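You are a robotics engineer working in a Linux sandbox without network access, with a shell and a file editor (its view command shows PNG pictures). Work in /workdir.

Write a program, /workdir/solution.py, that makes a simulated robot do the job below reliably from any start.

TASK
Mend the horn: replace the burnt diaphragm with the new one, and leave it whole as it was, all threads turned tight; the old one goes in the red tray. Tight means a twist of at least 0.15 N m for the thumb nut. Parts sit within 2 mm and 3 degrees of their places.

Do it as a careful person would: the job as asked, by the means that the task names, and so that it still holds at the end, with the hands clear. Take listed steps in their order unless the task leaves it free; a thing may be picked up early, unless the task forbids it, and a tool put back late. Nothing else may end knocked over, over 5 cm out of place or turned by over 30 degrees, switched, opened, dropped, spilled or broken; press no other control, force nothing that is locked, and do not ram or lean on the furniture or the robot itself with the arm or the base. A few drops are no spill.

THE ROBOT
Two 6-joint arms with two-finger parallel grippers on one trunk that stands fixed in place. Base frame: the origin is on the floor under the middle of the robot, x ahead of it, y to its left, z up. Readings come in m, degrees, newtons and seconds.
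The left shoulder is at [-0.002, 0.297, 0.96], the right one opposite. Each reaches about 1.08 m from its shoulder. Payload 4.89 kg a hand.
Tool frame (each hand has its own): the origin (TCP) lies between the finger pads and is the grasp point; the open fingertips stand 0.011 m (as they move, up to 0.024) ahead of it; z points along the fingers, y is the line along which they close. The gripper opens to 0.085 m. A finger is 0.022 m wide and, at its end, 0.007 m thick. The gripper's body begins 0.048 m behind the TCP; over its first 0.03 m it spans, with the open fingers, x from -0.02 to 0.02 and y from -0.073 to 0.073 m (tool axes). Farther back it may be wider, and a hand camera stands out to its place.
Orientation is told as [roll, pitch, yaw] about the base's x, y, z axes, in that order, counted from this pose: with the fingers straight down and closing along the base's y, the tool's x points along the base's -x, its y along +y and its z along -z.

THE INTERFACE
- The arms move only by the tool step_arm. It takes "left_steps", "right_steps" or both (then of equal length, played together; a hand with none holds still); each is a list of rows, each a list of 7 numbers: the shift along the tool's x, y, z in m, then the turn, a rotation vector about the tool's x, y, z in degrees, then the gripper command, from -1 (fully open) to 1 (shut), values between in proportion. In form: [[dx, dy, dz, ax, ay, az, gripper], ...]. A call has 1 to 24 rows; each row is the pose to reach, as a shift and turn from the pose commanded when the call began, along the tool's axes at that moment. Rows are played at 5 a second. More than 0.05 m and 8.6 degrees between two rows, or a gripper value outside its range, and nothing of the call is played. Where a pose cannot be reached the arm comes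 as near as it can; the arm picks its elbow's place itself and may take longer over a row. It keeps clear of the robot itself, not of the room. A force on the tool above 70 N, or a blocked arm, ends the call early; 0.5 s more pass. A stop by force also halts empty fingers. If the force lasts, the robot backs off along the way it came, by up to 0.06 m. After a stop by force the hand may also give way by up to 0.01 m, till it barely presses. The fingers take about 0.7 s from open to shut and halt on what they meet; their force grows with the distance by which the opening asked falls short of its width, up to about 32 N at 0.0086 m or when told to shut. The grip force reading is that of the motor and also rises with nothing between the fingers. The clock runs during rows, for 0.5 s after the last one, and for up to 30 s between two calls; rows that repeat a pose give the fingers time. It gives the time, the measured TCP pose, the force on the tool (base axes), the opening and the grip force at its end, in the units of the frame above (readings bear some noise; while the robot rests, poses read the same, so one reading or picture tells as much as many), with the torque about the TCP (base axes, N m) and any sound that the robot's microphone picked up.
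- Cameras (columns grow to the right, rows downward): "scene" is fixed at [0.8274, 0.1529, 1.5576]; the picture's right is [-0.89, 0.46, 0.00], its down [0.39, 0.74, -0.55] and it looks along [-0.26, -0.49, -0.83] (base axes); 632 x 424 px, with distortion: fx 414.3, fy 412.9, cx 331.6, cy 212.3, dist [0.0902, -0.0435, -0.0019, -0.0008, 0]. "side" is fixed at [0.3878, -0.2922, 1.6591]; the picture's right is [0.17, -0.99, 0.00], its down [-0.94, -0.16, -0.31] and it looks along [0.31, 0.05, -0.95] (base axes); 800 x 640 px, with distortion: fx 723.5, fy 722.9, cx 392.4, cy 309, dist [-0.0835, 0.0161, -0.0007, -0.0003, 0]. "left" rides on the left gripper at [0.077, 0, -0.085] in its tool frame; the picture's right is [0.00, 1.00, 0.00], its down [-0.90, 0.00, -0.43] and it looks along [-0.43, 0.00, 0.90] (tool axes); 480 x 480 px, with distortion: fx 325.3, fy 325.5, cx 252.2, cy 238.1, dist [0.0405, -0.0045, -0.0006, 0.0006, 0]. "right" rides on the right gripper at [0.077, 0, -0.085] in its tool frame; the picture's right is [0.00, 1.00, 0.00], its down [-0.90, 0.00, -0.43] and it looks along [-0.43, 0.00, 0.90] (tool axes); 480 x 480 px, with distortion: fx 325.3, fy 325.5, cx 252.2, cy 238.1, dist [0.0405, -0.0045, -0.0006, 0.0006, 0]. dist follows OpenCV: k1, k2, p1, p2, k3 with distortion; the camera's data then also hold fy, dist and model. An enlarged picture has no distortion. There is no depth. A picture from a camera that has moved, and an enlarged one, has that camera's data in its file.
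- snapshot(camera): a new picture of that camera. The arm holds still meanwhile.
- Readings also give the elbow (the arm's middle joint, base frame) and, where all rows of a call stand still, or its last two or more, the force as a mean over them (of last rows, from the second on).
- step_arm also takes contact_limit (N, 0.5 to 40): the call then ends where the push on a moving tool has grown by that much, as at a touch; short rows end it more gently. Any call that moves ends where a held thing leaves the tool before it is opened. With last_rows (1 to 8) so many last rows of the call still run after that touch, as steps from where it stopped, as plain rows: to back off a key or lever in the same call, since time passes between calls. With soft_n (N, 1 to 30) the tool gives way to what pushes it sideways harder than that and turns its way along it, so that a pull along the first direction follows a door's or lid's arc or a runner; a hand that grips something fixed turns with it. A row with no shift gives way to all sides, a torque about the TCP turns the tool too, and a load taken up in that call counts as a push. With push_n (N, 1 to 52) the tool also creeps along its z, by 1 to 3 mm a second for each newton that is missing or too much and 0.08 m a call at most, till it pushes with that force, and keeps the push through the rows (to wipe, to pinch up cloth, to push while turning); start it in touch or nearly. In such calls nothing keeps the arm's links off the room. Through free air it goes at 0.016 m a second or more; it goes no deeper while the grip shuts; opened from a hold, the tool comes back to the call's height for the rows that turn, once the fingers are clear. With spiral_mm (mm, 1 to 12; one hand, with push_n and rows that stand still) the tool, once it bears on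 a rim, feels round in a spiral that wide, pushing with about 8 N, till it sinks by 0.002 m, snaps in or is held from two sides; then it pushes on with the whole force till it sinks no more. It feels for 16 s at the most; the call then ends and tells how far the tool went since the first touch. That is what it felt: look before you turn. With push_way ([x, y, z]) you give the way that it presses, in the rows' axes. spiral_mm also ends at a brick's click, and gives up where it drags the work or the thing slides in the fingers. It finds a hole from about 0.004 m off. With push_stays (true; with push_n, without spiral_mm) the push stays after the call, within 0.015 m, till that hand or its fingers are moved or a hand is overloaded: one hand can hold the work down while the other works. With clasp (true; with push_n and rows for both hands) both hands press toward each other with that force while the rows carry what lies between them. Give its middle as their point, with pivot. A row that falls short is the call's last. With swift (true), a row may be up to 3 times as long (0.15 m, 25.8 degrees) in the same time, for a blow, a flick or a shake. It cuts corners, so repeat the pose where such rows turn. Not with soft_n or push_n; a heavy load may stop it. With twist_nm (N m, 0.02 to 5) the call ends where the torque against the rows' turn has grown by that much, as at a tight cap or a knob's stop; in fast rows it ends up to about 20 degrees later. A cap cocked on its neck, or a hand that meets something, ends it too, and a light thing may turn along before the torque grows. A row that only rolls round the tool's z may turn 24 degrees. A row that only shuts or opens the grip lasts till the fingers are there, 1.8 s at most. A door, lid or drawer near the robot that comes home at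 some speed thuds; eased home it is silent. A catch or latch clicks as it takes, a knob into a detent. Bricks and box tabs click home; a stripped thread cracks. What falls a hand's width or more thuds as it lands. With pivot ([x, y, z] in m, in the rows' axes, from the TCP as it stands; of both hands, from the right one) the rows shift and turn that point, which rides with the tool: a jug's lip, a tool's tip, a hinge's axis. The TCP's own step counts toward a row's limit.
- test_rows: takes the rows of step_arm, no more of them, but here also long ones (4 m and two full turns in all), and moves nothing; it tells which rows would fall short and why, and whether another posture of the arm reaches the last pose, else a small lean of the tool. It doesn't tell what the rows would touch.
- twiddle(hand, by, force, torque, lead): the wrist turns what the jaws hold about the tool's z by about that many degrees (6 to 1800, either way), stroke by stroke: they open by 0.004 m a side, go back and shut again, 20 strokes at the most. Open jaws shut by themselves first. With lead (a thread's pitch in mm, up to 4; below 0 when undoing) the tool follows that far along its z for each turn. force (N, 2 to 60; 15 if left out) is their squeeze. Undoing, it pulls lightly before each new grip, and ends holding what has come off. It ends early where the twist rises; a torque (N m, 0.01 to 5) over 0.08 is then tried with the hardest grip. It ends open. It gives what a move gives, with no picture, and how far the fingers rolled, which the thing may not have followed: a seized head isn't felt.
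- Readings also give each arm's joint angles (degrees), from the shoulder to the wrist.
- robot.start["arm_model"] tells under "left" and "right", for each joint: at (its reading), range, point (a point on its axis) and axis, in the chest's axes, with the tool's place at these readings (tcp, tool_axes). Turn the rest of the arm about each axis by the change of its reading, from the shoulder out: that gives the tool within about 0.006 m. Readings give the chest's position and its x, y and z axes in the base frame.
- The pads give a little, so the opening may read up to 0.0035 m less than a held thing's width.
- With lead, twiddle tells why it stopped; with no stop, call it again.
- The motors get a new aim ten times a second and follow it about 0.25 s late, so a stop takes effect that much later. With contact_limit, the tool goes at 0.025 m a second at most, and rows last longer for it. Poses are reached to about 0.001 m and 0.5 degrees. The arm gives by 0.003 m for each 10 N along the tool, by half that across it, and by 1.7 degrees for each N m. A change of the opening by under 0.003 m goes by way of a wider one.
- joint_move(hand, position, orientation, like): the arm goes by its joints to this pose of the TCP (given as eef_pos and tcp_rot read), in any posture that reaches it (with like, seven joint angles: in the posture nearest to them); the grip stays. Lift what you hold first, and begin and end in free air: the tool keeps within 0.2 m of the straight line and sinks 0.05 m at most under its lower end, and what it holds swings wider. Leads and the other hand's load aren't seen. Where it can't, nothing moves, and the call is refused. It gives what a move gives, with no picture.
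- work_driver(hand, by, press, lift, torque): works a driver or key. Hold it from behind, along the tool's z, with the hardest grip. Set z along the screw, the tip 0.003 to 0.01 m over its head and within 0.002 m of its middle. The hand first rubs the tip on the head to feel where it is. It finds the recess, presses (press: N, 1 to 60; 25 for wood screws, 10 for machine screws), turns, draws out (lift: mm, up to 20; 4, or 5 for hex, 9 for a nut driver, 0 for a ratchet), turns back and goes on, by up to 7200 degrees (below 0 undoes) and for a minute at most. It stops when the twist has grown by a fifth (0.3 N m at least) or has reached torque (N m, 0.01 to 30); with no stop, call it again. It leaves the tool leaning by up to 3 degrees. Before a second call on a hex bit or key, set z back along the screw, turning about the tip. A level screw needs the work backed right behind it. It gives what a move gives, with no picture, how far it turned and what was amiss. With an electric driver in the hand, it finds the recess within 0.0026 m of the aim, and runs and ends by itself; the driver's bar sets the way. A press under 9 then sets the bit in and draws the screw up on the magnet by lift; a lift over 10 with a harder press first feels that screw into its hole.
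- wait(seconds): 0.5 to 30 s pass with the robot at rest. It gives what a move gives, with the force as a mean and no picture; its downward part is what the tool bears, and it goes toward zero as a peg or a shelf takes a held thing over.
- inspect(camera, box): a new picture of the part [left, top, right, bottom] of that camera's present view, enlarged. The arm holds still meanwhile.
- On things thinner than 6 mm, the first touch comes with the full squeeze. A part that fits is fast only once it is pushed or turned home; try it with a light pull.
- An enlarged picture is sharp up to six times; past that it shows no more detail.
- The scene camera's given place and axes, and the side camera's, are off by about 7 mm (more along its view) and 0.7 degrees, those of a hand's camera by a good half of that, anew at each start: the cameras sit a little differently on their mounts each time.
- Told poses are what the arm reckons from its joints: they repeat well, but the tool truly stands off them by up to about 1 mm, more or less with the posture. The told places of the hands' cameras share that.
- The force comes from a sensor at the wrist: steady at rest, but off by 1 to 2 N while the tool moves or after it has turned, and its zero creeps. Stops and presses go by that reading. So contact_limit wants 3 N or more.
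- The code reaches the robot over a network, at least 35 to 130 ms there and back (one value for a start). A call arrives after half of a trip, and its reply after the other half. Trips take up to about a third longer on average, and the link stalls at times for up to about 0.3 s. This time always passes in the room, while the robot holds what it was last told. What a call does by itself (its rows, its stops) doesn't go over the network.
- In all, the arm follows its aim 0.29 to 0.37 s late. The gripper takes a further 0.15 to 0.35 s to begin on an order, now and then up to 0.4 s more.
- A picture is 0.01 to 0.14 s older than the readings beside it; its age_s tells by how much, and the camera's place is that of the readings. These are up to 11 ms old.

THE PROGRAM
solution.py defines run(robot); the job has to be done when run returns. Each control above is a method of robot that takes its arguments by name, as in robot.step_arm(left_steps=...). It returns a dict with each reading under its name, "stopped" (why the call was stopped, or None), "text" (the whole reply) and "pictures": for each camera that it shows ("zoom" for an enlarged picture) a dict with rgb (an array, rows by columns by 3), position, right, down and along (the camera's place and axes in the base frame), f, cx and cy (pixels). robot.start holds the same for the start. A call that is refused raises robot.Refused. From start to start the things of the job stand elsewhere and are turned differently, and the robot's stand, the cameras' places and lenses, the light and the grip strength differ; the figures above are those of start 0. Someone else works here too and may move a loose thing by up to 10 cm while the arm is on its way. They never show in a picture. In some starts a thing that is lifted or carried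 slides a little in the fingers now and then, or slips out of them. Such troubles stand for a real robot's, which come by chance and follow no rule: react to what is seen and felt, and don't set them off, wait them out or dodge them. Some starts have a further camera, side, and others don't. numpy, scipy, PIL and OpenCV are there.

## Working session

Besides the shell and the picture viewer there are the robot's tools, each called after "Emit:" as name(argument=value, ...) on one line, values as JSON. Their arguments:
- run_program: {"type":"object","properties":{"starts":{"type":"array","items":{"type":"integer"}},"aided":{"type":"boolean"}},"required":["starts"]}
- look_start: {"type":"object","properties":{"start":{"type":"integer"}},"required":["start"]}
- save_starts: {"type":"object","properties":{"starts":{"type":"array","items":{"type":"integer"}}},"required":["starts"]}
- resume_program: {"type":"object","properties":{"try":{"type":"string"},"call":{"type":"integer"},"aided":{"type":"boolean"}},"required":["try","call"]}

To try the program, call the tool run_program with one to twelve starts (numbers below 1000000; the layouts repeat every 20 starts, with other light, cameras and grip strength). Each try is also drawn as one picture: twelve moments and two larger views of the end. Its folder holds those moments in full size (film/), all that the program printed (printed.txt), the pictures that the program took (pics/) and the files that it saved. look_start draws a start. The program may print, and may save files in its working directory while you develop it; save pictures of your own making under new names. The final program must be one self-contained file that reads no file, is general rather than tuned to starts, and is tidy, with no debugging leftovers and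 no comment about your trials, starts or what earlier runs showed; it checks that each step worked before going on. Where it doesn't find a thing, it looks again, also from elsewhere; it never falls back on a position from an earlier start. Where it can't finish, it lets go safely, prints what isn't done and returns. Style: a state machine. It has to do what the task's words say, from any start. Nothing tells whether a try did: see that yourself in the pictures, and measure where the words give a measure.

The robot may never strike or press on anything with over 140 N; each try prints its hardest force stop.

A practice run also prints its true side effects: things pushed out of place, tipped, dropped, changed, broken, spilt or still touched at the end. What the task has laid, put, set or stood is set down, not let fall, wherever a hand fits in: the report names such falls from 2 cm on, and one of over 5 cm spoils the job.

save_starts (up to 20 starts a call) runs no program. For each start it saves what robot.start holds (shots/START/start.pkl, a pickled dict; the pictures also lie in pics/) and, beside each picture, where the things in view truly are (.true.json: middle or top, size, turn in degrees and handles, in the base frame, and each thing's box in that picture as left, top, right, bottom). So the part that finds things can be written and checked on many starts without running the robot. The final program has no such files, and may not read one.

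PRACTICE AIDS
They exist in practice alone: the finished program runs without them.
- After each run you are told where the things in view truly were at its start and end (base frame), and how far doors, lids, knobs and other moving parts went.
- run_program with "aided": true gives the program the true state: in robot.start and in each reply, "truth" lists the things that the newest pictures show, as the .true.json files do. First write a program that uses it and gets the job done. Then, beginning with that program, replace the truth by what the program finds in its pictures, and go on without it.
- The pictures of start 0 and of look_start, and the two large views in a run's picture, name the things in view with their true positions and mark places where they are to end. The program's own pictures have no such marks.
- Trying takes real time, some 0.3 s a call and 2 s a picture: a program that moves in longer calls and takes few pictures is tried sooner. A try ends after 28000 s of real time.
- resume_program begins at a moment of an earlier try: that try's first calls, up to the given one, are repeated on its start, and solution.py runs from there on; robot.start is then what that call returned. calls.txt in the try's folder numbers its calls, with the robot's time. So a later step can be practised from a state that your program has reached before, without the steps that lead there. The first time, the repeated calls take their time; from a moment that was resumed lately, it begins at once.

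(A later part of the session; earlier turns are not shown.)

Emit:
run_program(starts=[0])

```text
start 0: the program crashed; ended at 11 s after 5 calls; force stops 0; side effects: none; picture: runs/009_start0/film.png
truly, at the start (base frame, m): horn driver middle [0.688, -0.218, 0.76], turned -73.0 degrees; new diaphragm middle [0.744, -0.06, 0.729], turned 29.0 degrees; back cover middle [0.688, -0.218, 0.794], turned -73.0 degrees; thumb nut middle [0.676, -0.178, 0.803], turned -73.0 degrees; thumb nut middle [0.7, -0.258, 0.803], turned -73.0 degrees; tray top [0.658, -0.492, 0.724], turned -64.0 degrees; electric cross screwdriver middle [0.717, 0.214, 0.879], turned 0.0 degrees; way bar (green end pushed in: it drives in; red: o middle [0.717, 0.209, 0.828], slid to 0.005 (shut -0.005, open 0.005); electric cross screwdriver shaft middle [0.717, 0.215, 0.775], turned to 0.0 degrees (shut 0.0, open 360.0); cross screwdriver middle [0.801, 0.215, 0.821], turned 0.0 degrees; red tray middle [0.658, -0.492, 0.732], turned -64.0 degrees; tool block middle [0.76, 0.215, 0.755], turned 0.0 degrees; woofer screw middle [0.575, 0.309, 0.742], turned -90.0 degrees; dome tweeter middle [0.658, 0.312, 0.734], turned -90.0 degrees
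truly, at the end (base frame, m): horn driver middle [0.688, -0.218, 0.76], turned -73.0 degrees; new diaphragm middle [0.744, -0.06, 0.729], turned 29.0 degrees; back cover middle [0.688, -0.218, 0.794], turned -73.0 degrees; thumb nut middle [0.676, -0.178, 0.803], turned -73.0 degrees; thumb nut middle [0.7, -0.258, 0.803], turned -73.0 degrees; tray top [0.658, -0.492, 0.724], turned -64.0 degrees; leaflet middle [0.964, -0.227, 0.853], turned -100.0 degrees; red tray middle [0.658, -0.492, 0.732], turned -64.0 degrees; electric cross screwdriver middle [0.717, 0.214, 0.879], turned 0.0 degrees
truly, parts that move: way bar (green end pushed in: it drives in; red: o slides from -5 (shut) to 5 (open) mm: 5 at the start, 5 to 5 on the way, 5 at the end; electric cross screwdriver shaft turns from 0 (shut) to 360 (open) degrees: 0 at the start, 0 to 0 on the way, 0 at the end
== 0 find the horn t=0 calls=0
Traceback (most recent call last):
  File "solution.py", line 1327, in run
    _run(r)
    ~~~~^^^
  File "solution.py", line 1240, in run
    state.action(*[state.part] if state.part else [])
    ~~~~~~~~~~~~^^^^^^^^^^^^^^^^^^^^^^^^^^^^^^^^^^^^^
  File "solution.py", line 946, in find_horn
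    view = self.overlook(place, self.SURVEY_HEIGHT)
  File "solution.py", line 723, in overlook
    return self.snapshot()
           ~~~~~~~~~~~~~^^
  File "solution.py", line 711, in snapshot
    view = self.with_blockers(self.arm.snapshot())
                              ~~~~~~~~~~~~~~~~~^^
  File "solution.py", line 611, in snapshot
    return self.view(self.reply["pictures"][self.side])
           ~~~~~~~~~^^^^^^^^^^^^^^^^^^^^^^^^^^^^^^^^^^^
  File "solution.py", line 607, in view
    return View(picture, self.mount, self.pose, self.opening)
                                     ^^^^^^^^^
  File "solution.py", line 489, in pose
    return Pose(self.reading("eef_pos"), Rotation.from_euler("xyz", self.reading("tcp_rot"), degrees=True).as_matrix() @ FINGERS_DOWN)
                ~~~~~~~~~~~~^^^^^^^^^^^
  File "solution.py", line 485, in reading
    return self.reply[f"{self.side}_{name}"]
           ~~~~~~~~~~^^^^^^^^^^^^^^^^^^^^^^^
KeyError: 'right_eef_pos'
```

```bash
cd /workdir; R=$(ls -d runs/* | tail -1); echo $R;  tail -1 $R/calls.txt; cut -c1-200 $R/printed.txt | grep -v stroke
```

```text
runs/009_start0
5 11.4 s snapshot
== 0 find the horn t=0 calls=0
Traceback (most recent call last):
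  File "solution.py", line 1327, in run
    _run(r)
    ~~~~^^^
  File "solution.py", line 1240, in run
    state.action(*[state.part] if state.part else [])
    ~~~~~~~~~~~~^^^^^^^^^^^^^^^^^^^^^^^^^^^^^^^^^^^^^
  File "solution.py", line 946, in find_horn
    view = self.overlook(place, self.SURVEY_HEIGHT)
  File "solution.py", line 723, in overlook
    return self.snapshot()
           ~~~~~~~~~~~~~^^
  File "solution.py", line 711, in snapshot
    view = self.with_blockers(self.arm.snapshot())
                              ~~~~~~~~~~~~~~~~~^^
  File "solution.py", line 611, in snapshot
    return self.view(self.reply["pictures"][self.side])
           ~~~~~~~~~^^^^^^^^^^^^^^^^^^^^^^^^^^^^^^^^^^^
  File "solution.py", line 607, in view
    return View(picture, self.mount, self.pose, self.opening)
                                     ^^^^^^^^^
  File "solution.py", line 489, in pose
    return Pose(self.reading("eef_pos"), Rotation.from_euler("xyz", self.reading("tcp_rot"), degrees=True).as_matrix() @ FINGERS_DOWN)
                ~~~~~~~~~~~~^^^^^^^^^^^
  File "solution.py", line 485, in reading
    return self.reply[f"{self.side}_{name}"]
           ~~~~~~~~~~^^^^^^^^^^^^^^^^^^^^^^^
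KeyError: 'right_eef_pos'
```

```bash
cd /workdir; cat dev/build.sh; cat dev/part_head.py; cat dev/part_arm.py
```

```text
#!/bin/bash
# build.sh [final | RESUME_STATE_FILE]
cd /workdir
if [ "$1" = final ]; then cat dev/part_{head,vision,arm,job}.py | grep -v '# DEV$' > solution.py
else cat dev/part_{head,vision,arm,job,dev}.py > solution.py
  if [ -n "$1" ]; then echo "RESUME = '$(cat $1)'" >> solution.py; fi
fi
python3 -m py_compile solution.py && wc -l solution.py
"""Mends the horn driver: nuts off, cover off, burnt diaphragm to the tray, new one in, cover on, nuts tight.

One arm does the work, guided by its own hand camera; the other arm is parked.
Poses are in metres and degrees in the base frame; the parts' drawings are in millimetres.
"""
import itertools
from collections import namedtuple

import cv2
import numpy as np
from scipy.optimize import least_squares
from scipy.spatial.transform import Rotation

MM = 0.001
UP = np.array([0.0, 0.0, 1.0])
FINGERS_DOWN = np.diag([-1.0, 1.0, -1.0])


class Setback(Exception):
    """A step did not work and has to be taken up again."""


# ---------------------------------------------------------------- geometry

def turn(vector):
    return Rotation.from_rotvec(np.asarray(vector, float), degrees=True).as_matrix()


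def turn_z(angle):
    return turn([0.0, 0.0, angle])


def turn_vector(matrix):
    return Rotation.from_matrix(matrix).as_rotvec(degrees=True)


def wrap(angle, period=360.0):
    return (angle + period / 2) % period - period / 2


def bearing(vector):
    return float(np.degrees(np.arctan2(vector[1], vector[0])))


def heading(angle):
    return turn_z(angle)[:, 0]


def gap(a, b):
    """Level distance between two points."""
    return float(np.hypot(a[0] - b[0], a[1] - b[1]))


def swing_to(axis):
    """The shortest turn that takes the vertical to this axis."""
    normal = np.cross(UP, axis)
    size = np.linalg.norm(normal)
    return normal / size * np.degrees(np.arctan2(size, axis[2])) if size > 1e-9 else np.array([0.0, 180.0 * (axis[2] < 0), 0.0])


class Pose:
    """A place p with axes R (columns); a @ b takes b from a's axes to the outer frame."""

    def __init__(self, p, R=np.eye(3)):
        self.p, self.R = np.array(p, float), np.array(R, float)

    def __matmul__(self, other):
        return Pose(self.p + self.R @ other.p, self.R @ other.R)

    def inverse(self):
        return Pose(-self.R.T @ self.p, self.R.T)

    def apply(self, points):
        return np.asarray(points) @ self.R.T + self.p

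    def shifted(self, vector):
        return Pose(self.p + vector, self.R)

    def raised(self, height):
        return self.shifted(height * UP)

    def turned(self, matrix, pivot):
        return Pose(pivot + matrix @ (self.p - pivot), matrix @ self.R)

    @property
    def tilt(self):
        return float(np.degrees(np.arccos(np.clip(self.R[2, 2], -1, 1))))

    @property
    def yaw(self):
        return bearing((turn(swing_to(self.R[:, 2])).T @ self.R)[:, 0])


def fingertip(opening):
    """How far the fingertips stand ahead of the TCP at this opening."""
    link = 0.057
    return 0.011 + link * (np.sqrt(1 - (opening / 2 / link - 0.1) ** 2) - 0.766)


# ---------------------------------------------------------------- one arm

class Arm:
    """Moves one arm, keeps track of its commanded pose, and takes its hand camera's pictures."""

    FULL_OPENING = 0.085
    MAX_ROWS = 24
    ROLL_RANGE = 158.0
    LINKS, SIDE_STEP, WRIST, HAND = 0.805, 0.127, 0.1, 0.242

    def __init__(self, robot, side):
        self.robot, self.side = robot, side
        self.reply = robot.start
        self.base = np.array(robot.start["chest position"]) + robot.start["arm_model"][side]["point"][0]
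        self.outboard = 1 if side == "left" else -1
        self.aim = self.pose
        self.asked_opening = self.opening
        self.mount = np.zeros(6)
        self.lens = robot.start["pictures"][side]
        self.camera_in_hand = self.pose.inverse() @ View(self.lens).told

    def reading(self, name):
        return self.reply[f"{self.side}_{name}"]

    @property
    def pose(self):
        return Pose(self.reading("eef_pos"), Rotation.from_euler("xyz", self.reading("tcp_rot"), degrees=True).as_matrix() @ FINGERS_DOWN)

    @property
    def opening(self):
        return self.reading("grip_width")

    def distance(self, point):
        return gap(point, self.base)

    def easy_yaw(self, point):
        """The hand's yaw over this point with the wrist in the middle of its range."""
        return bearing(point - self.base) + self.outboard * np.degrees(np.arcsin(min(1.0, self.SIDE_STEP / self.distance(point))))

    def reaches(self, pose):
        flange = pose.p - self.HAND * pose.R[:, 2]
        forward = heading(self.easy_yaw(flange))
        lean = np.arctan2(pose.R[:, 2] @ forward, -pose.R[2, 2])
        out = (flange - self.base) @ forward - self.WRIST * np.cos(lean)
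        return np.hypot(out, flange[2] - self.base[2] - self.WRIST * np.sin(lean)) < self.LINKS

    def pose_at(self, point, yaw, offset=(0, 0, 0), lean=0.0):
        """The pose that has the point at this offset in the tool's axes, leaning outward no more than the reach asks."""
        across = heading(self.easy_yaw(point) - 90)
        for more in range(0, 47, 2):
            axes = turn(across * (lean + more)) @ turn_z(yaw) @ FINGERS_DOWN
            pose = Pose(point - axes @ offset, axes)
            if self.reaches(pose):
                return pose
        raise Setback("a place is out of reach")

    def within_reach(self, pose):
        """This pose, drawn in toward the shoulder as far as needed."""
        inward = -heading(bearing(pose.p - self.base))
        return next((p for p in (pose.shifted(k * 0.005 * inward) for k in range(60)) if self.reaches(p)), pose)

    def send(self, poses, openings=None, **limits):
        """Plays up to 24 poses; tells whether the call was stopped."""
        openings = openings or [self.asked_opening] * len(poses)
        back = self.aim.inverse()
        rows = [[*(back @ pose).p, *turn_vector((back @ pose).R), np.clip(1 - 2 * opening / self.FULL_OPENING, -1, 1)]
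                for pose, opening in zip(poses, openings)]
        self.reply = self.robot.step_arm(**{f"{self.side}_steps": np.round(rows, 6).tolist()}, **limits)
        self.asked_opening = openings[-1]
        stop = self.reply["stopped"]
        if "out of reach" in self.reply["text"]:
            note(self.reply["text"].split("\n")[-1])  # DEV
            self.aim = self.pose
            raise Setback("the arm fell short of a pose")
        if stop and "asked" not in stop:
            self.aim = self.pose
            raise Setback(stop)
        self.aim = self.nearest_on([self.aim, *poses]) if stop else poses[-1]
        if "push_n" in limits:
            self.aim = Pose(self.pose.p, self.aim.R)
        return bool(stop)

    def nearest_on(self, path):
        """The pose along a path that is nearest to the measured one."""
        measured = self.pose
        poses = [Pose(a.p + share * (b.p - a.p), turn(share * turn_vector(b.R @ a.R.T)) @ a.R)
                 for a, b in zip(path, path[1:]) for share in np.linspace(0, 1, 11)]
        return min(poses, key=lambda q: np.sum(((q.p - measured.p) / MM) ** 2) + np.sum(turn_vector(q.R @ measured.R.T) ** 2))

    def play(self, poses, **limits):
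        return any(self.send(poses[i:i + self.MAX_ROWS], **limits) for i in range(0, len(poses), self.MAX_ROWS))

    def line_to(self, goal, step):
        """Poses along the straight line to the goal, the wrist rolling the way that its range allows."""
        def split(pose):
            upright = Pose(pose.p, pose.R @ FINGERS_DOWN)
            easy = self.easy_yaw(pose.p)
            return np.r_[pose.p, swing_to(upright.R[:, 2]), easy + wrap(upright.yaw - easy)]

        start, change = split(self.aim), split(goal) - split(self.aim)
        count = max(np.linalg.norm(change[:3]) / step, (np.linalg.norm(change[3:6]) + abs(change[6])) / 8.0, 1)
        stations = start + np.linspace(0, 1, int(np.ceil(count)) + 1)[1:, None] * change
        return [Pose(s[:3], turn(s[3:6]) @ turn_z(s[6]) @ FINGERS_DOWN) for s in stations]

    def move(self, goal, opening=None, step=0.035):
        """A move through free air; what is measured at its end corrects the tracked aim."""
        if opening is not None:
            self.asked_opening = opening
        far = np.linalg.norm(goal.p - self.aim.p) > 0.003
        self.play(self.line_to(goal, step) + [goal])
        if far:
            measured = self.pose
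            self.aim = Pose((self.aim.p + measured.p) / 2, turn(turn_vector(measured.R @ self.aim.R.T) / 2) @ self.aim.R)

    def feel(self, goal, step=0.001, force=4.0):
        """Moves toward the goal; tells whether it touched something on the way."""
        return self.play(self.line_to(goal, step), contact_limit=force)

    def travel(self, goal, level, opening=None):
        """Up to the level, across, and down to the goal."""
        if gap(goal.p, self.aim.p) > 0.012 or np.linalg.norm(turn_vector(goal.R @ self.aim.R.T)) > 10:
            if self.aim.p[2] < level - 0.003:
                self.move(self.within_reach(self.aim.raised(level - self.aim.p[2])))
            if goal.p[2] < level - 0.003:
                self.move(self.within_reach(goal.raised(level - goal.p[2])), opening)
        self.move(goal, opening)

    def grip(self, opening):
        self.send([self.aim] * 3, [opening] * 3)

    def revolution(self, angle, rise, pivot=None):
        """Poses that turn the hand about an upright axis, anticlockwise from above, rising as they go."""
        upright = self.aim.R[2, 2] < -np.cos(np.radians(1.0))
        axis = -self.aim.R[:, 2] if upright else UP
        pivot = self.aim.p if pivot is None else pivot
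        shares = np.linspace(0, 1, int(np.ceil(abs(angle) / (23.0 if upright else 8.0))) + 1)[1:]
        return [self.aim.turned(turn(axis * angle * share), pivot).raised(rise * share) for share in shares]

    @property
    def roll(self):
        """The hand's yaw counted from the middle of the wrist's range."""
        return wrap(Pose(self.aim.p, self.aim.R @ FINGERS_DOWN).yaw - self.easy_yaw(self.aim.p))

    def view(self, picture):
        return View(picture, self.mount, self.pose, self.opening)

    def snapshot(self):
        self.reply = self.robot.snapshot(camera=self.side)
        return self.view(self.reply["pictures"][self.side])

    def close_up(self, points, margin):
        """An enlarged picture of these points and a margin (mm) round them."""
        view = View(self.lens)
        view.told = self.pose @ self.camera_in_hand
        view.set_mount(self.mount)
        pixels, size = view.project(points), view.rgb.shape[0]
        half = np.ptp(pixels, axis=0).max() / 2 + margin * view.scale(points).max()
        half = float(np.clip(half, size / 12, size / 2))
        middle = np.clip((pixels.min(0) + pixels.max(0)) / 2, half, size - half)
        self.reply = self.robot.inspect(camera=self.side, box=[int(v) for v in (*(middle - half), *(middle + half))])
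        return self.view(self.reply["pictures"]["zoom"])
```

```bash
cd /workdir; cat dev/part_vision.py
```

```text
# ---------------------------------------------------------------- colours

def tints(rgb):
    """Red against blue, and red plus blue against green, both independent of brightness."""
    r, g, b = np.moveaxis(np.log(rgb + 6.0), -1, 0)
    return r - b, r + b - 2 * g


def green(rgb):
    warm, pink = tints(rgb)
    return (pink < -0.18) & (np.abs(warm) < 0.35)


def blue(rgb):
    warm, pink = tints(rgb)
    return (warm < -0.4) & (pink - warm > 0.36)


def brass(rgb):
    warm, pink = tints(rgb)
    return (warm > 0.4) & (pink < -0.38) | (warm > 0.15) & (pink < -0.12) & (rgb[..., 1] > 225)


def brown(rgb):
    warm, pink = tints(rgb)
    return (warm > 0.3) & (pink > -0.45) & (pink < 0.3)


def red(rgb):
    warm, pink = tints(rgb)
    return (warm > 0.4) & (pink > 0.35)


def steel(rgb):
    warm, pink = tints(rgb)
    return (np.abs(warm) < 0.35) & (np.abs(pink) < 0.18) & (rgb.max(-1) > 50)


def dark(rgb):
    return rgb.max(-1) < 85


def anything(rgb):
    return np.ones(rgb.shape[:-1], bool)


def unlike(*tests):
    return lambda rgb: ~np.any([test(rgb) for test in tests], axis=0)


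# ---------------------------------------------------------------- the parts

# A circular edge about the part's z; it shows on the side given, between the colours given.
Rim = namedtuple("Rim", "x z radius inside outside side", defaults=(anything, anything, "all"))
# An upright cylinder that hides what lies behind it.
Solid = namedtuple("Solid", "x foot top radius")
# A ring-shaped patch of one colour at a height, for the rough search.
Patch = namedtuple("Patch", "z inner outer colour")


class Shape:
    """Points along a part's rims, for laying its drawing over a picture."""

    def __init__(self, rims, solids=()):
        self.rims, self.solids = list(rims), list(solids)
        counts = [int(np.clip(2.5 * rim.radius, 20, 90)) for rim in self.rims]
        self.owner = np.repeat(np.arange(len(counts)), counts)
        angle = np.concatenate([np.arange(n) * 2 * np.pi / n for n in counts])
        self.outward = np.column_stack([np.cos(angle), np.sin(angle), 0 * angle])
        x, z, radius = np.array([rim[:3] for rim in self.rims], float)[self.owner].T
        self.points = (np.column_stack([x, 0 * x, z]) + radius[:, None] * self.outward) * MM
        self.side = np.array([rim.side for rim in self.rims])[self.owner]

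    def moved(self, x, z):
        return Shape([r._replace(x=r.x + x, z=r.z + z) for r in self.rims],
                     [Solid(s.x + x, s.foot + z, s.top + z, s.radius) for s in self.solids])

    def __add__(self, other):
        return Shape(self.rims + other.rims, self.solids + other.solids)


BENCH_GUESS = 0.72
PLATE_TOP, RECESS_FLOOR, COVER_TOP, STUD_TOP, NUT_HEIGHT = 63, 58, 67, 81, 32
STUDS = (42, -42)
THREAD_PITCH, THREAD_LENGTH = 1.0, 6.6

NUT = Shape([Rim(0, 32, 11.05, brass), Rim(0, 32, 3.25, dark, brass), Rim(0, 0, 6.5)],
            [Solid(0, 20, 32, 12), Solid(0, 0, 20, 6.2)])
COVER_BODY = Shape([Rim(0, 3.8, 52, blue, unlike(blue), "far"), Rim(0, 0, 52, blue, unlike(blue), "near"),
                    Rim(0, 20.4, 28, blue, blue, "near")], [Solid(0, 4, 21, 27.7)])
COVER_HOLES = Shape([Rim(x, 3.8, 3.5, anything, blue) for x in STUDS])
DIAPHRAGM = Shape([Rim(0, 14, 23, unlike(green)), Rim(0, 14, 19, anything, unlike(green))], [Solid(0, 0, 14, 23)])
PLATE = Shape([Rim(0, PLATE_TOP, 52, steel)])
STUD = Shape([Rim(0, STUD_TOP, 2, steel)] + [Rim(0, z, 2.5, anything, anything, "flank") for z in (69, 71, 73, 75, 77, 79)])
HORN_CLOSED = COVER_BODY.moved(0, PLATE_TOP)
HORN_WHOLE = HORN_CLOSED + NUT.moved(STUDS[0], COVER_TOP) + NUT.moved(STUDS[1], COVER_TOP)

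HORN_PATCHES = [Patch(6, 60, 76, brown), Patch(0, 86, 98, green), Patch(65, 0, 50, unlike(green, brown))]
NUT_PATCHES = [Patch(32, 0, 2.2, dark), Patch(32, 4.5, 10, brass), Patch(32, 20, 26, unlike(brass))]
COVER_PATCHES = [Patch(4, 0, 50, blue), Patch(4, 58, 66, unlike(blue))]
NEW_PATCHES = [Patch(14, 0, 22, steel), Patch(14, 17, 23, steel), Patch(7, 32, 42, green)]
OLD_PATCHES = [Patch(14, 0, 22, brown), Patch(7, 32, 42, unlike(brown))]
TRAY_PATCHES = [Patch(15, 0, 56, red), Patch(15, 84, 96, unlike(red))]


# ---------------------------------------------------------------- pictures

class View:
    """A picture with its camera; mount corrects the camera's told place (mm) and axes (degrees)."""

    def __init__(self, picture, mount=np.zeros(6), tool=None, opening=0.0):
        self.rgb = cv2.GaussianBlur(picture["rgb"].astype(np.float32), (0, 0), 0.8)
        axes = np.column_stack([picture[key] for key in ("right", "down", "along")])
        self.told = Pose(picture["position"], Rotation.from_matrix(axes).as_matrix())
        self.focal = np.array([picture["f"], picture.get("fy", picture["f"])])
        self.centre = np.array([picture["cx"], picture["cy"]])
        self.dist = np.array(picture.get("dist", np.zeros(5)), float)
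        self.tool, self.opening = tool, opening
        self.blockers = []
        self.set_mount(mount)

    def set_mount(self, mount):
        self.camera = self.told @ Pose(mount[:3] * MM, turn(mount[3:]))

    def project(self, points):
        q = (np.asarray(points) - self.camera.p) @ self.camera.R
        depth = np.maximum(q[..., 2], 0.01)
        x, y = np.clip(q[..., 0] / depth, -1.5, 1.5), np.clip(q[..., 1] / depth, -1.5, 1.5)
        k1, k2, p1, p2, k3 = self.dist
        r2 = x * x + y * y
        k = 1 + r2 * (k1 + r2 * (k2 + r2 * k3))
        bent = [x * k + 2 * p1 * x * y + p2 * (r2 + 2 * x * x), y * k + p1 * (r2 + 2 * y * y) + 2 * p2 * x * y]
        return np.stack(bent, -1) * self.focal + self.centre

    def scale(self, points):
        """Pixels to the millimetre at these points."""
        return self.focal[0] * MM / ((points - self.camera.p) @ self.camera.R[:, 2])

    def sample(self, pixels):
        pixels = pixels.astype(np.float32)
        return cv2.remap(self.rgb, pixels[..., 0], pixels[..., 1], cv2.INTER_LINEAR, borderMode=cv2.BORDER_REPLICATE)

    def shows(self, points, blockers=()):
        """Which points lie in the picture, not behind the gripper or a known part."""
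        pixels = self.project(points)
        seen = np.all((pixels > 3) & (pixels < np.array(self.rgb.shape[1::-1]) - 4), axis=-1)
        if self.tool is not None:
            tip, half = fingertip(self.opening), self.opening / 2
            for z in np.r_[tip + 0.001, np.arange(0.015, -0.07, -0.007)]:
                x, y, between = self.crossing(points, self.tool, z)
                inner = half - 0.001 if z > -0.045 else -1.0
                outer = half + 0.012 if z > 0.01 else 0.076
                seen &= ~(between & (np.abs(x) < (0.013 if z > -0.01 else 0.023)) & (np.abs(y) > inner) & (np.abs(y) < outer))
        for pose, shape in [*self.blockers, *blockers]:
            for solid in shape.solids:
                for z in np.linspace(solid.foot, solid.top, 4):
                    x, y, between = self.crossing(points, pose, z * MM)
                    seen &= ~(between & (np.hypot(x - solid.x * MM, y) < solid.radius * MM))
        return seen

    def crossing(self, points, frame, z):
        """Where the sight lines to these points cross the level z of a frame, and whether in front of them."""
        inverse = frame.inverse()
        eye, points = inverse.apply(self.camera.p), inverse.apply(points)
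        drop = points[..., 2] - eye[2]
        share = (z - eye[2]) / np.where(np.abs(drop) < 1e-6, 1e-6, drop)
        x, y = (eye[i] + share * (points[..., i] - eye[i]) for i in range(2))
        return x, y, (share > 0) & (share < 0.995)


def level_grid(centre, reach, step):
    """Points on a level square about a centre."""
    ticks = np.arange(-reach, reach + step / 2, step)
    x, y = np.meshgrid(ticks, ticks, indexing="ij")
    return np.stack([x, y, 0 * x], -1) + centre


def rough_search(view, patches, centre, reach, least=0.25):
    """Places within reach of centre, on its level, where the picture shows these patches; best first."""
    largest = max(patch.outer for patch in patches) * MM
    step = max(largest / 40, reach / 250)
    grid = level_grid(centre, reach + largest, step)
    score = np.ones(grid.shape[:2], np.float32)
    for patch in patches:
        points = grid + patch.z * MM * UP
        seen = view.shows(points)
        radius = np.linalg.norm(level_grid(np.zeros(3), np.ceil(patch.outer * MM / step) * step, step), axis=-1) / MM
        kernel = ((radius >= patch.inner) & (radius <= patch.outer)).astype(np.float32)
        kernel /= max(kernel.sum(), 1)
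        hit = seen & patch.colour(view.sample(view.project(points)))
        hits, shown = (cv2.filter2D(m.astype(np.float32), -1, kernel, borderType=cv2.BORDER_CONSTANT) for m in (hit, seen))
        score *= np.maximum(hits, 0) / np.maximum(shown, 0.7)
    score = cv2.GaussianBlur(score, (0, 0), 1.0)
    score[np.linalg.norm(grid - centre, axis=-1) > reach] = 0
    found = []
    while score.max() > least and len(found) < 4:
        point = grid[np.unravel_index(score.argmax(), score.shape)]
        found.append((point, float(score.max())))
        score[np.linalg.norm(grid - point, axis=-1) < largest] = 0
    return found


def tray_outline(view, point):
    """Middle and bearing of the long side of the red tray about this point, or None."""
    grid = level_grid(point, 0.11, MM)
    rim = grid + 0.025 * UP
    mask = (red(view.sample(view.project(rim))) & view.shows(rim)).astype(np.uint8)
    _, labels, stats, _ = cv2.connectedComponentsWithStats(cv2.morphologyEx(mask, cv2.MORPH_OPEN, np.ones((3, 3))))
    if len(stats) < 2:
        return None
    largest = 1 + stats[1:, cv2.CC_STAT_AREA].argmax()
    corners = cv2.boxPoints(cv2.minAreaRect((grid[labels == largest][:, :2] / MM).astype(np.float32)))
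    short, long = sorted([corners[1] - corners[0], corners[2] - corners[1]], key=np.linalg.norm)
    if abs(np.linalg.norm(long) - 120) > 20 or abs(np.linalg.norm(short) - 100) > 20:
        return None
    return Pose([*corners.mean(0) * MM, point[2]], turn_z(bearing(long)))


def visible_points(view, shape, pose):
    points = pose.apply(shape.points)
    sight = ((view.camera.p - points) @ pose.R)[:, :2]
    facing = np.sum(shape.outward[:, :2] * sight, axis=1) / (np.linalg.norm(sight, axis=1) + 1e-9)
    wanted = np.select([shape.side == "near", shape.side == "far", shape.side == "flank"],
                       [facing > 0, facing <= 0, np.abs(facing) < 0.2], True)
    return np.flatnonzero(wanted & view.shows(points, [(pose, shape)]))


def rim_pixels(view, shape, which, places, axes):
    """Pixels of the rim points and the outward normals there, for one or many poses."""
    def project(local):
        return view.project(local @ np.swapaxes(axes, -1, -2) + places[..., None, :])

    points, outward = shape.points[which], shape.outward[which]
    pixels = project(points)
    along = project(points + 1e-4 * np.cross(UP, outward)) - pixels
    normal = np.stack([along[..., 1], -along[..., 0]], -1) / (np.linalg.norm(along, axis=-1, keepdims=True) + 1e-12)
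    sign = np.sign(np.sum(normal * (project(points + 1e-4 * outward) - pixels), axis=-1, keepdims=True))
    return pixels, normal * sign


def edge_evidence(view, shape, which, pixels, normal, span):
    """Contrast across the rims at these pixels (last axis: rim points), and whether the colours are right."""
    inner, outer = view.sample(pixels - span * normal), view.sample(pixels + span * normal)
    contrast = np.linalg.norm(inner - outer, axis=-1)
    inner, outer = view.sample(pixels - (span + 1.5) * normal), view.sample(pixels + (span + 1.5) * normal)
    right = np.zeros(contrast.shape, bool)
    for index, rim in enumerate(shape.rims):
        own = shape.owner[which] == index
        right[:, own] = rim.inside(inner[:, own]) & rim.outside(outer[:, own])
    return contrast, right


def nudged(pose, steps, frame):
    """Places and axes of a pose after steps (shift in mm, turn in degrees) along a frame's axes."""
    steps = np.asarray(steps, float)
    return pose.p + steps[..., :3] @ frame.T * MM, turn(steps[..., 3:] @ frame.T) @ pose.R


def scan(view, shape, pose, ranges, frame=np.eye(3)):
    """The pose on a grid about this one whose rims lie best on edges; ranges: {coordinate: (reach, step)}."""
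    which = visible_points(view, shape, pose)
    if len(which) < 10:
        return pose
    ticks = [np.arange(-ranges[i][0], ranges[i][0] + 1e-6, ranges[i][1]) if i in ranges else [0.0] for i in range(6)]
    steps = np.array(list(itertools.product(*ticks)))
    weight = np.bincount(shape.owner)[shape.owner[which]] ** -0.5
    span = max(1.2, 0.4 * float(view.scale(pose.p)))
    scores = []
    for batch in np.array_split(steps, 1 + len(steps) // 1000):
        pixels, normal = rim_pixels(view, shape, which, *nudged(pose, batch, frame))
        contrast, right = edge_evidence(view, shape, which, pixels, normal, span)
        scores.append((right * contrast / (contrast + 25)) @ weight)
    return Pose(*nudged(pose, steps[np.concatenate(scores).argmax()], frame))


def find_edges(view, shape, pose, width):
    """For each visible rim point the edge within width (mm) of it: point, pixel, normal, scale, found."""
    which = visible_points(view, shape, pose)
    if not len(which):
        return which, np.zeros((0, 2)), np.zeros((0, 2)), np.zeros(0), np.zeros(0, bool)
    pixels, normal = rim_pixels(view, shape, which, pose.p, pose.R)
    scale = view.scale(pose.apply(shape.points[which]))
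    ticks = np.linspace(-1, 1, 25)
    reach = width * scale + 1.0
    contrast, right = edge_evidence(view, shape, which, pixels + (ticks[:, None] * reach)[..., None] * normal, normal, 1.2)
    peak = right[1:-1] & (contrast[1:-1] >= contrast[:-2]) & (contrast[1:-1] >= contrast[2:])
    merit = peak * contrast[1:-1] * np.exp(-ticks[1:-1, None] ** 2)
    best, column = merit.argmax(0) + 1, np.arange(len(which))
    before, top, after = (contrast[best + k, column] for k in (-1, 0, 1))
    shift = ticks[best] + np.clip((after - before) / (2 * (2 * top - before - after) + 1e-6), -1, 1) * (ticks[1] - ticks[0])
    return which, pixels + (shift * reach)[:, None] * normal, normal, scale, merit.max(0) > 5


def fit(views, shape, pose, spread, frame=np.eye(3), mount=None):
    """Lays a shape over the edges in the views; spread tells how far each coordinate may be off.

    Gives the pose and the share of visible rim points that lie on an edge. A mount is refined in place.
    """
    spread = np.maximum(np.r_[spread, [] if mount is None else [3, 3, 3, 0.5, 0.5, 0.5]], 1e-4)
    first_mount = None if mount is None else mount.copy()

    def settle(x):
        if mount is not None:
            mount[:] = first_mount + x[6:]
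            for view in views:
                view.set_mount(mount)
        return Pose(*nudged(pose, x[:6], frame))

    def misses(x):
        points = settle(x).apply(shape.points)
        return np.concatenate([(np.sum((view.project(points[which]) - pixels) * normal, axis=1) / scale)[found]
                               for view, (which, pixels, normal, scale, found) in zip(views, edges)])

    x = np.zeros(len(spread))
    for width in (1.2, 0.8, 0.5, 0.4):
        edges = [find_edges(view, shape, settle(x), width) for view in views]
        for _ in range(3):
            miss = misses(x)
            slope = np.column_stack([(misses(x + 0.01 * unit) - miss) / 0.01 for unit in np.eye(len(x))])
            weight = 1 / (1 + (miss / (0.3 * width)) ** 2) / 0.25 ** 2
            x -= np.linalg.solve(slope.T * weight @ slope + np.diag(spread ** -2), slope.T * weight @ miss + x / spread ** 2)
    visible = sum(len(edge[0]) for edge in edges)
    share = np.sum(np.abs(misses(x)) < 0.3) / max(visible, 0.3 * len(shape.points) * len(views))
    return settle(x), float(share)


def nut_pair(view, horn):
    """The two nuts' tops on the closed horn near this point, or None."""
    found = rough_search(view, NUT_PATCHES, horn + COVER_TOP * MM * UP, 0.075)
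    for (a, _), (b, _) in itertools.combinations(found, 2):
        if abs(gap(a, b) - 0.084) < 0.014:
            return np.array([a, b]) + NUT_HEIGHT * MM * UP
    return None


def calibrate(views, horn):
    """The hand camera's mount and the whole horn's pose from views of it all round, and the quality of the fit."""
    tops = np.array([[x, 0, COVER_TOP + NUT_HEIGHT] for x in STUDS]) * MM
    sightings = []
    for view in views:
        pair = nut_pair(view, horn.p)
        if pair is not None:
            pair = pair if (pair[0] - pair[1]) @ horn.R[:, 0] > 0 else pair[::-1]
            sightings.append((view, view.project(pair), view.scale(pair)[:, None]))
    if len(sightings) < 4:
        return np.zeros(6), horn, 0.0

    def settle(x):
        for view in views:
            view.set_mount(x[:6])
        return Pose(horn.p + x[6:9] * MM, turn_z(x[9]) @ horn.R)

    def misses(x):
        points = settle(x).apply(tops)
        return np.concatenate([((view.project(points) - pixels) / scale).ravel() for view, pixels, scale in sightings]
                              + [0.4 * x[:6] / [4, 4, 8, 0.5, 0.5, 0.5]])

    x = least_squares(misses, np.zeros(10), loss="soft_l1").x
    mount = x[:6].copy()
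    pose, share = fit(views, HORN_WHOLE, settle(x), [5, 5, 5, 0, 0, 3], mount=mount)
    return mount, pose, share
```

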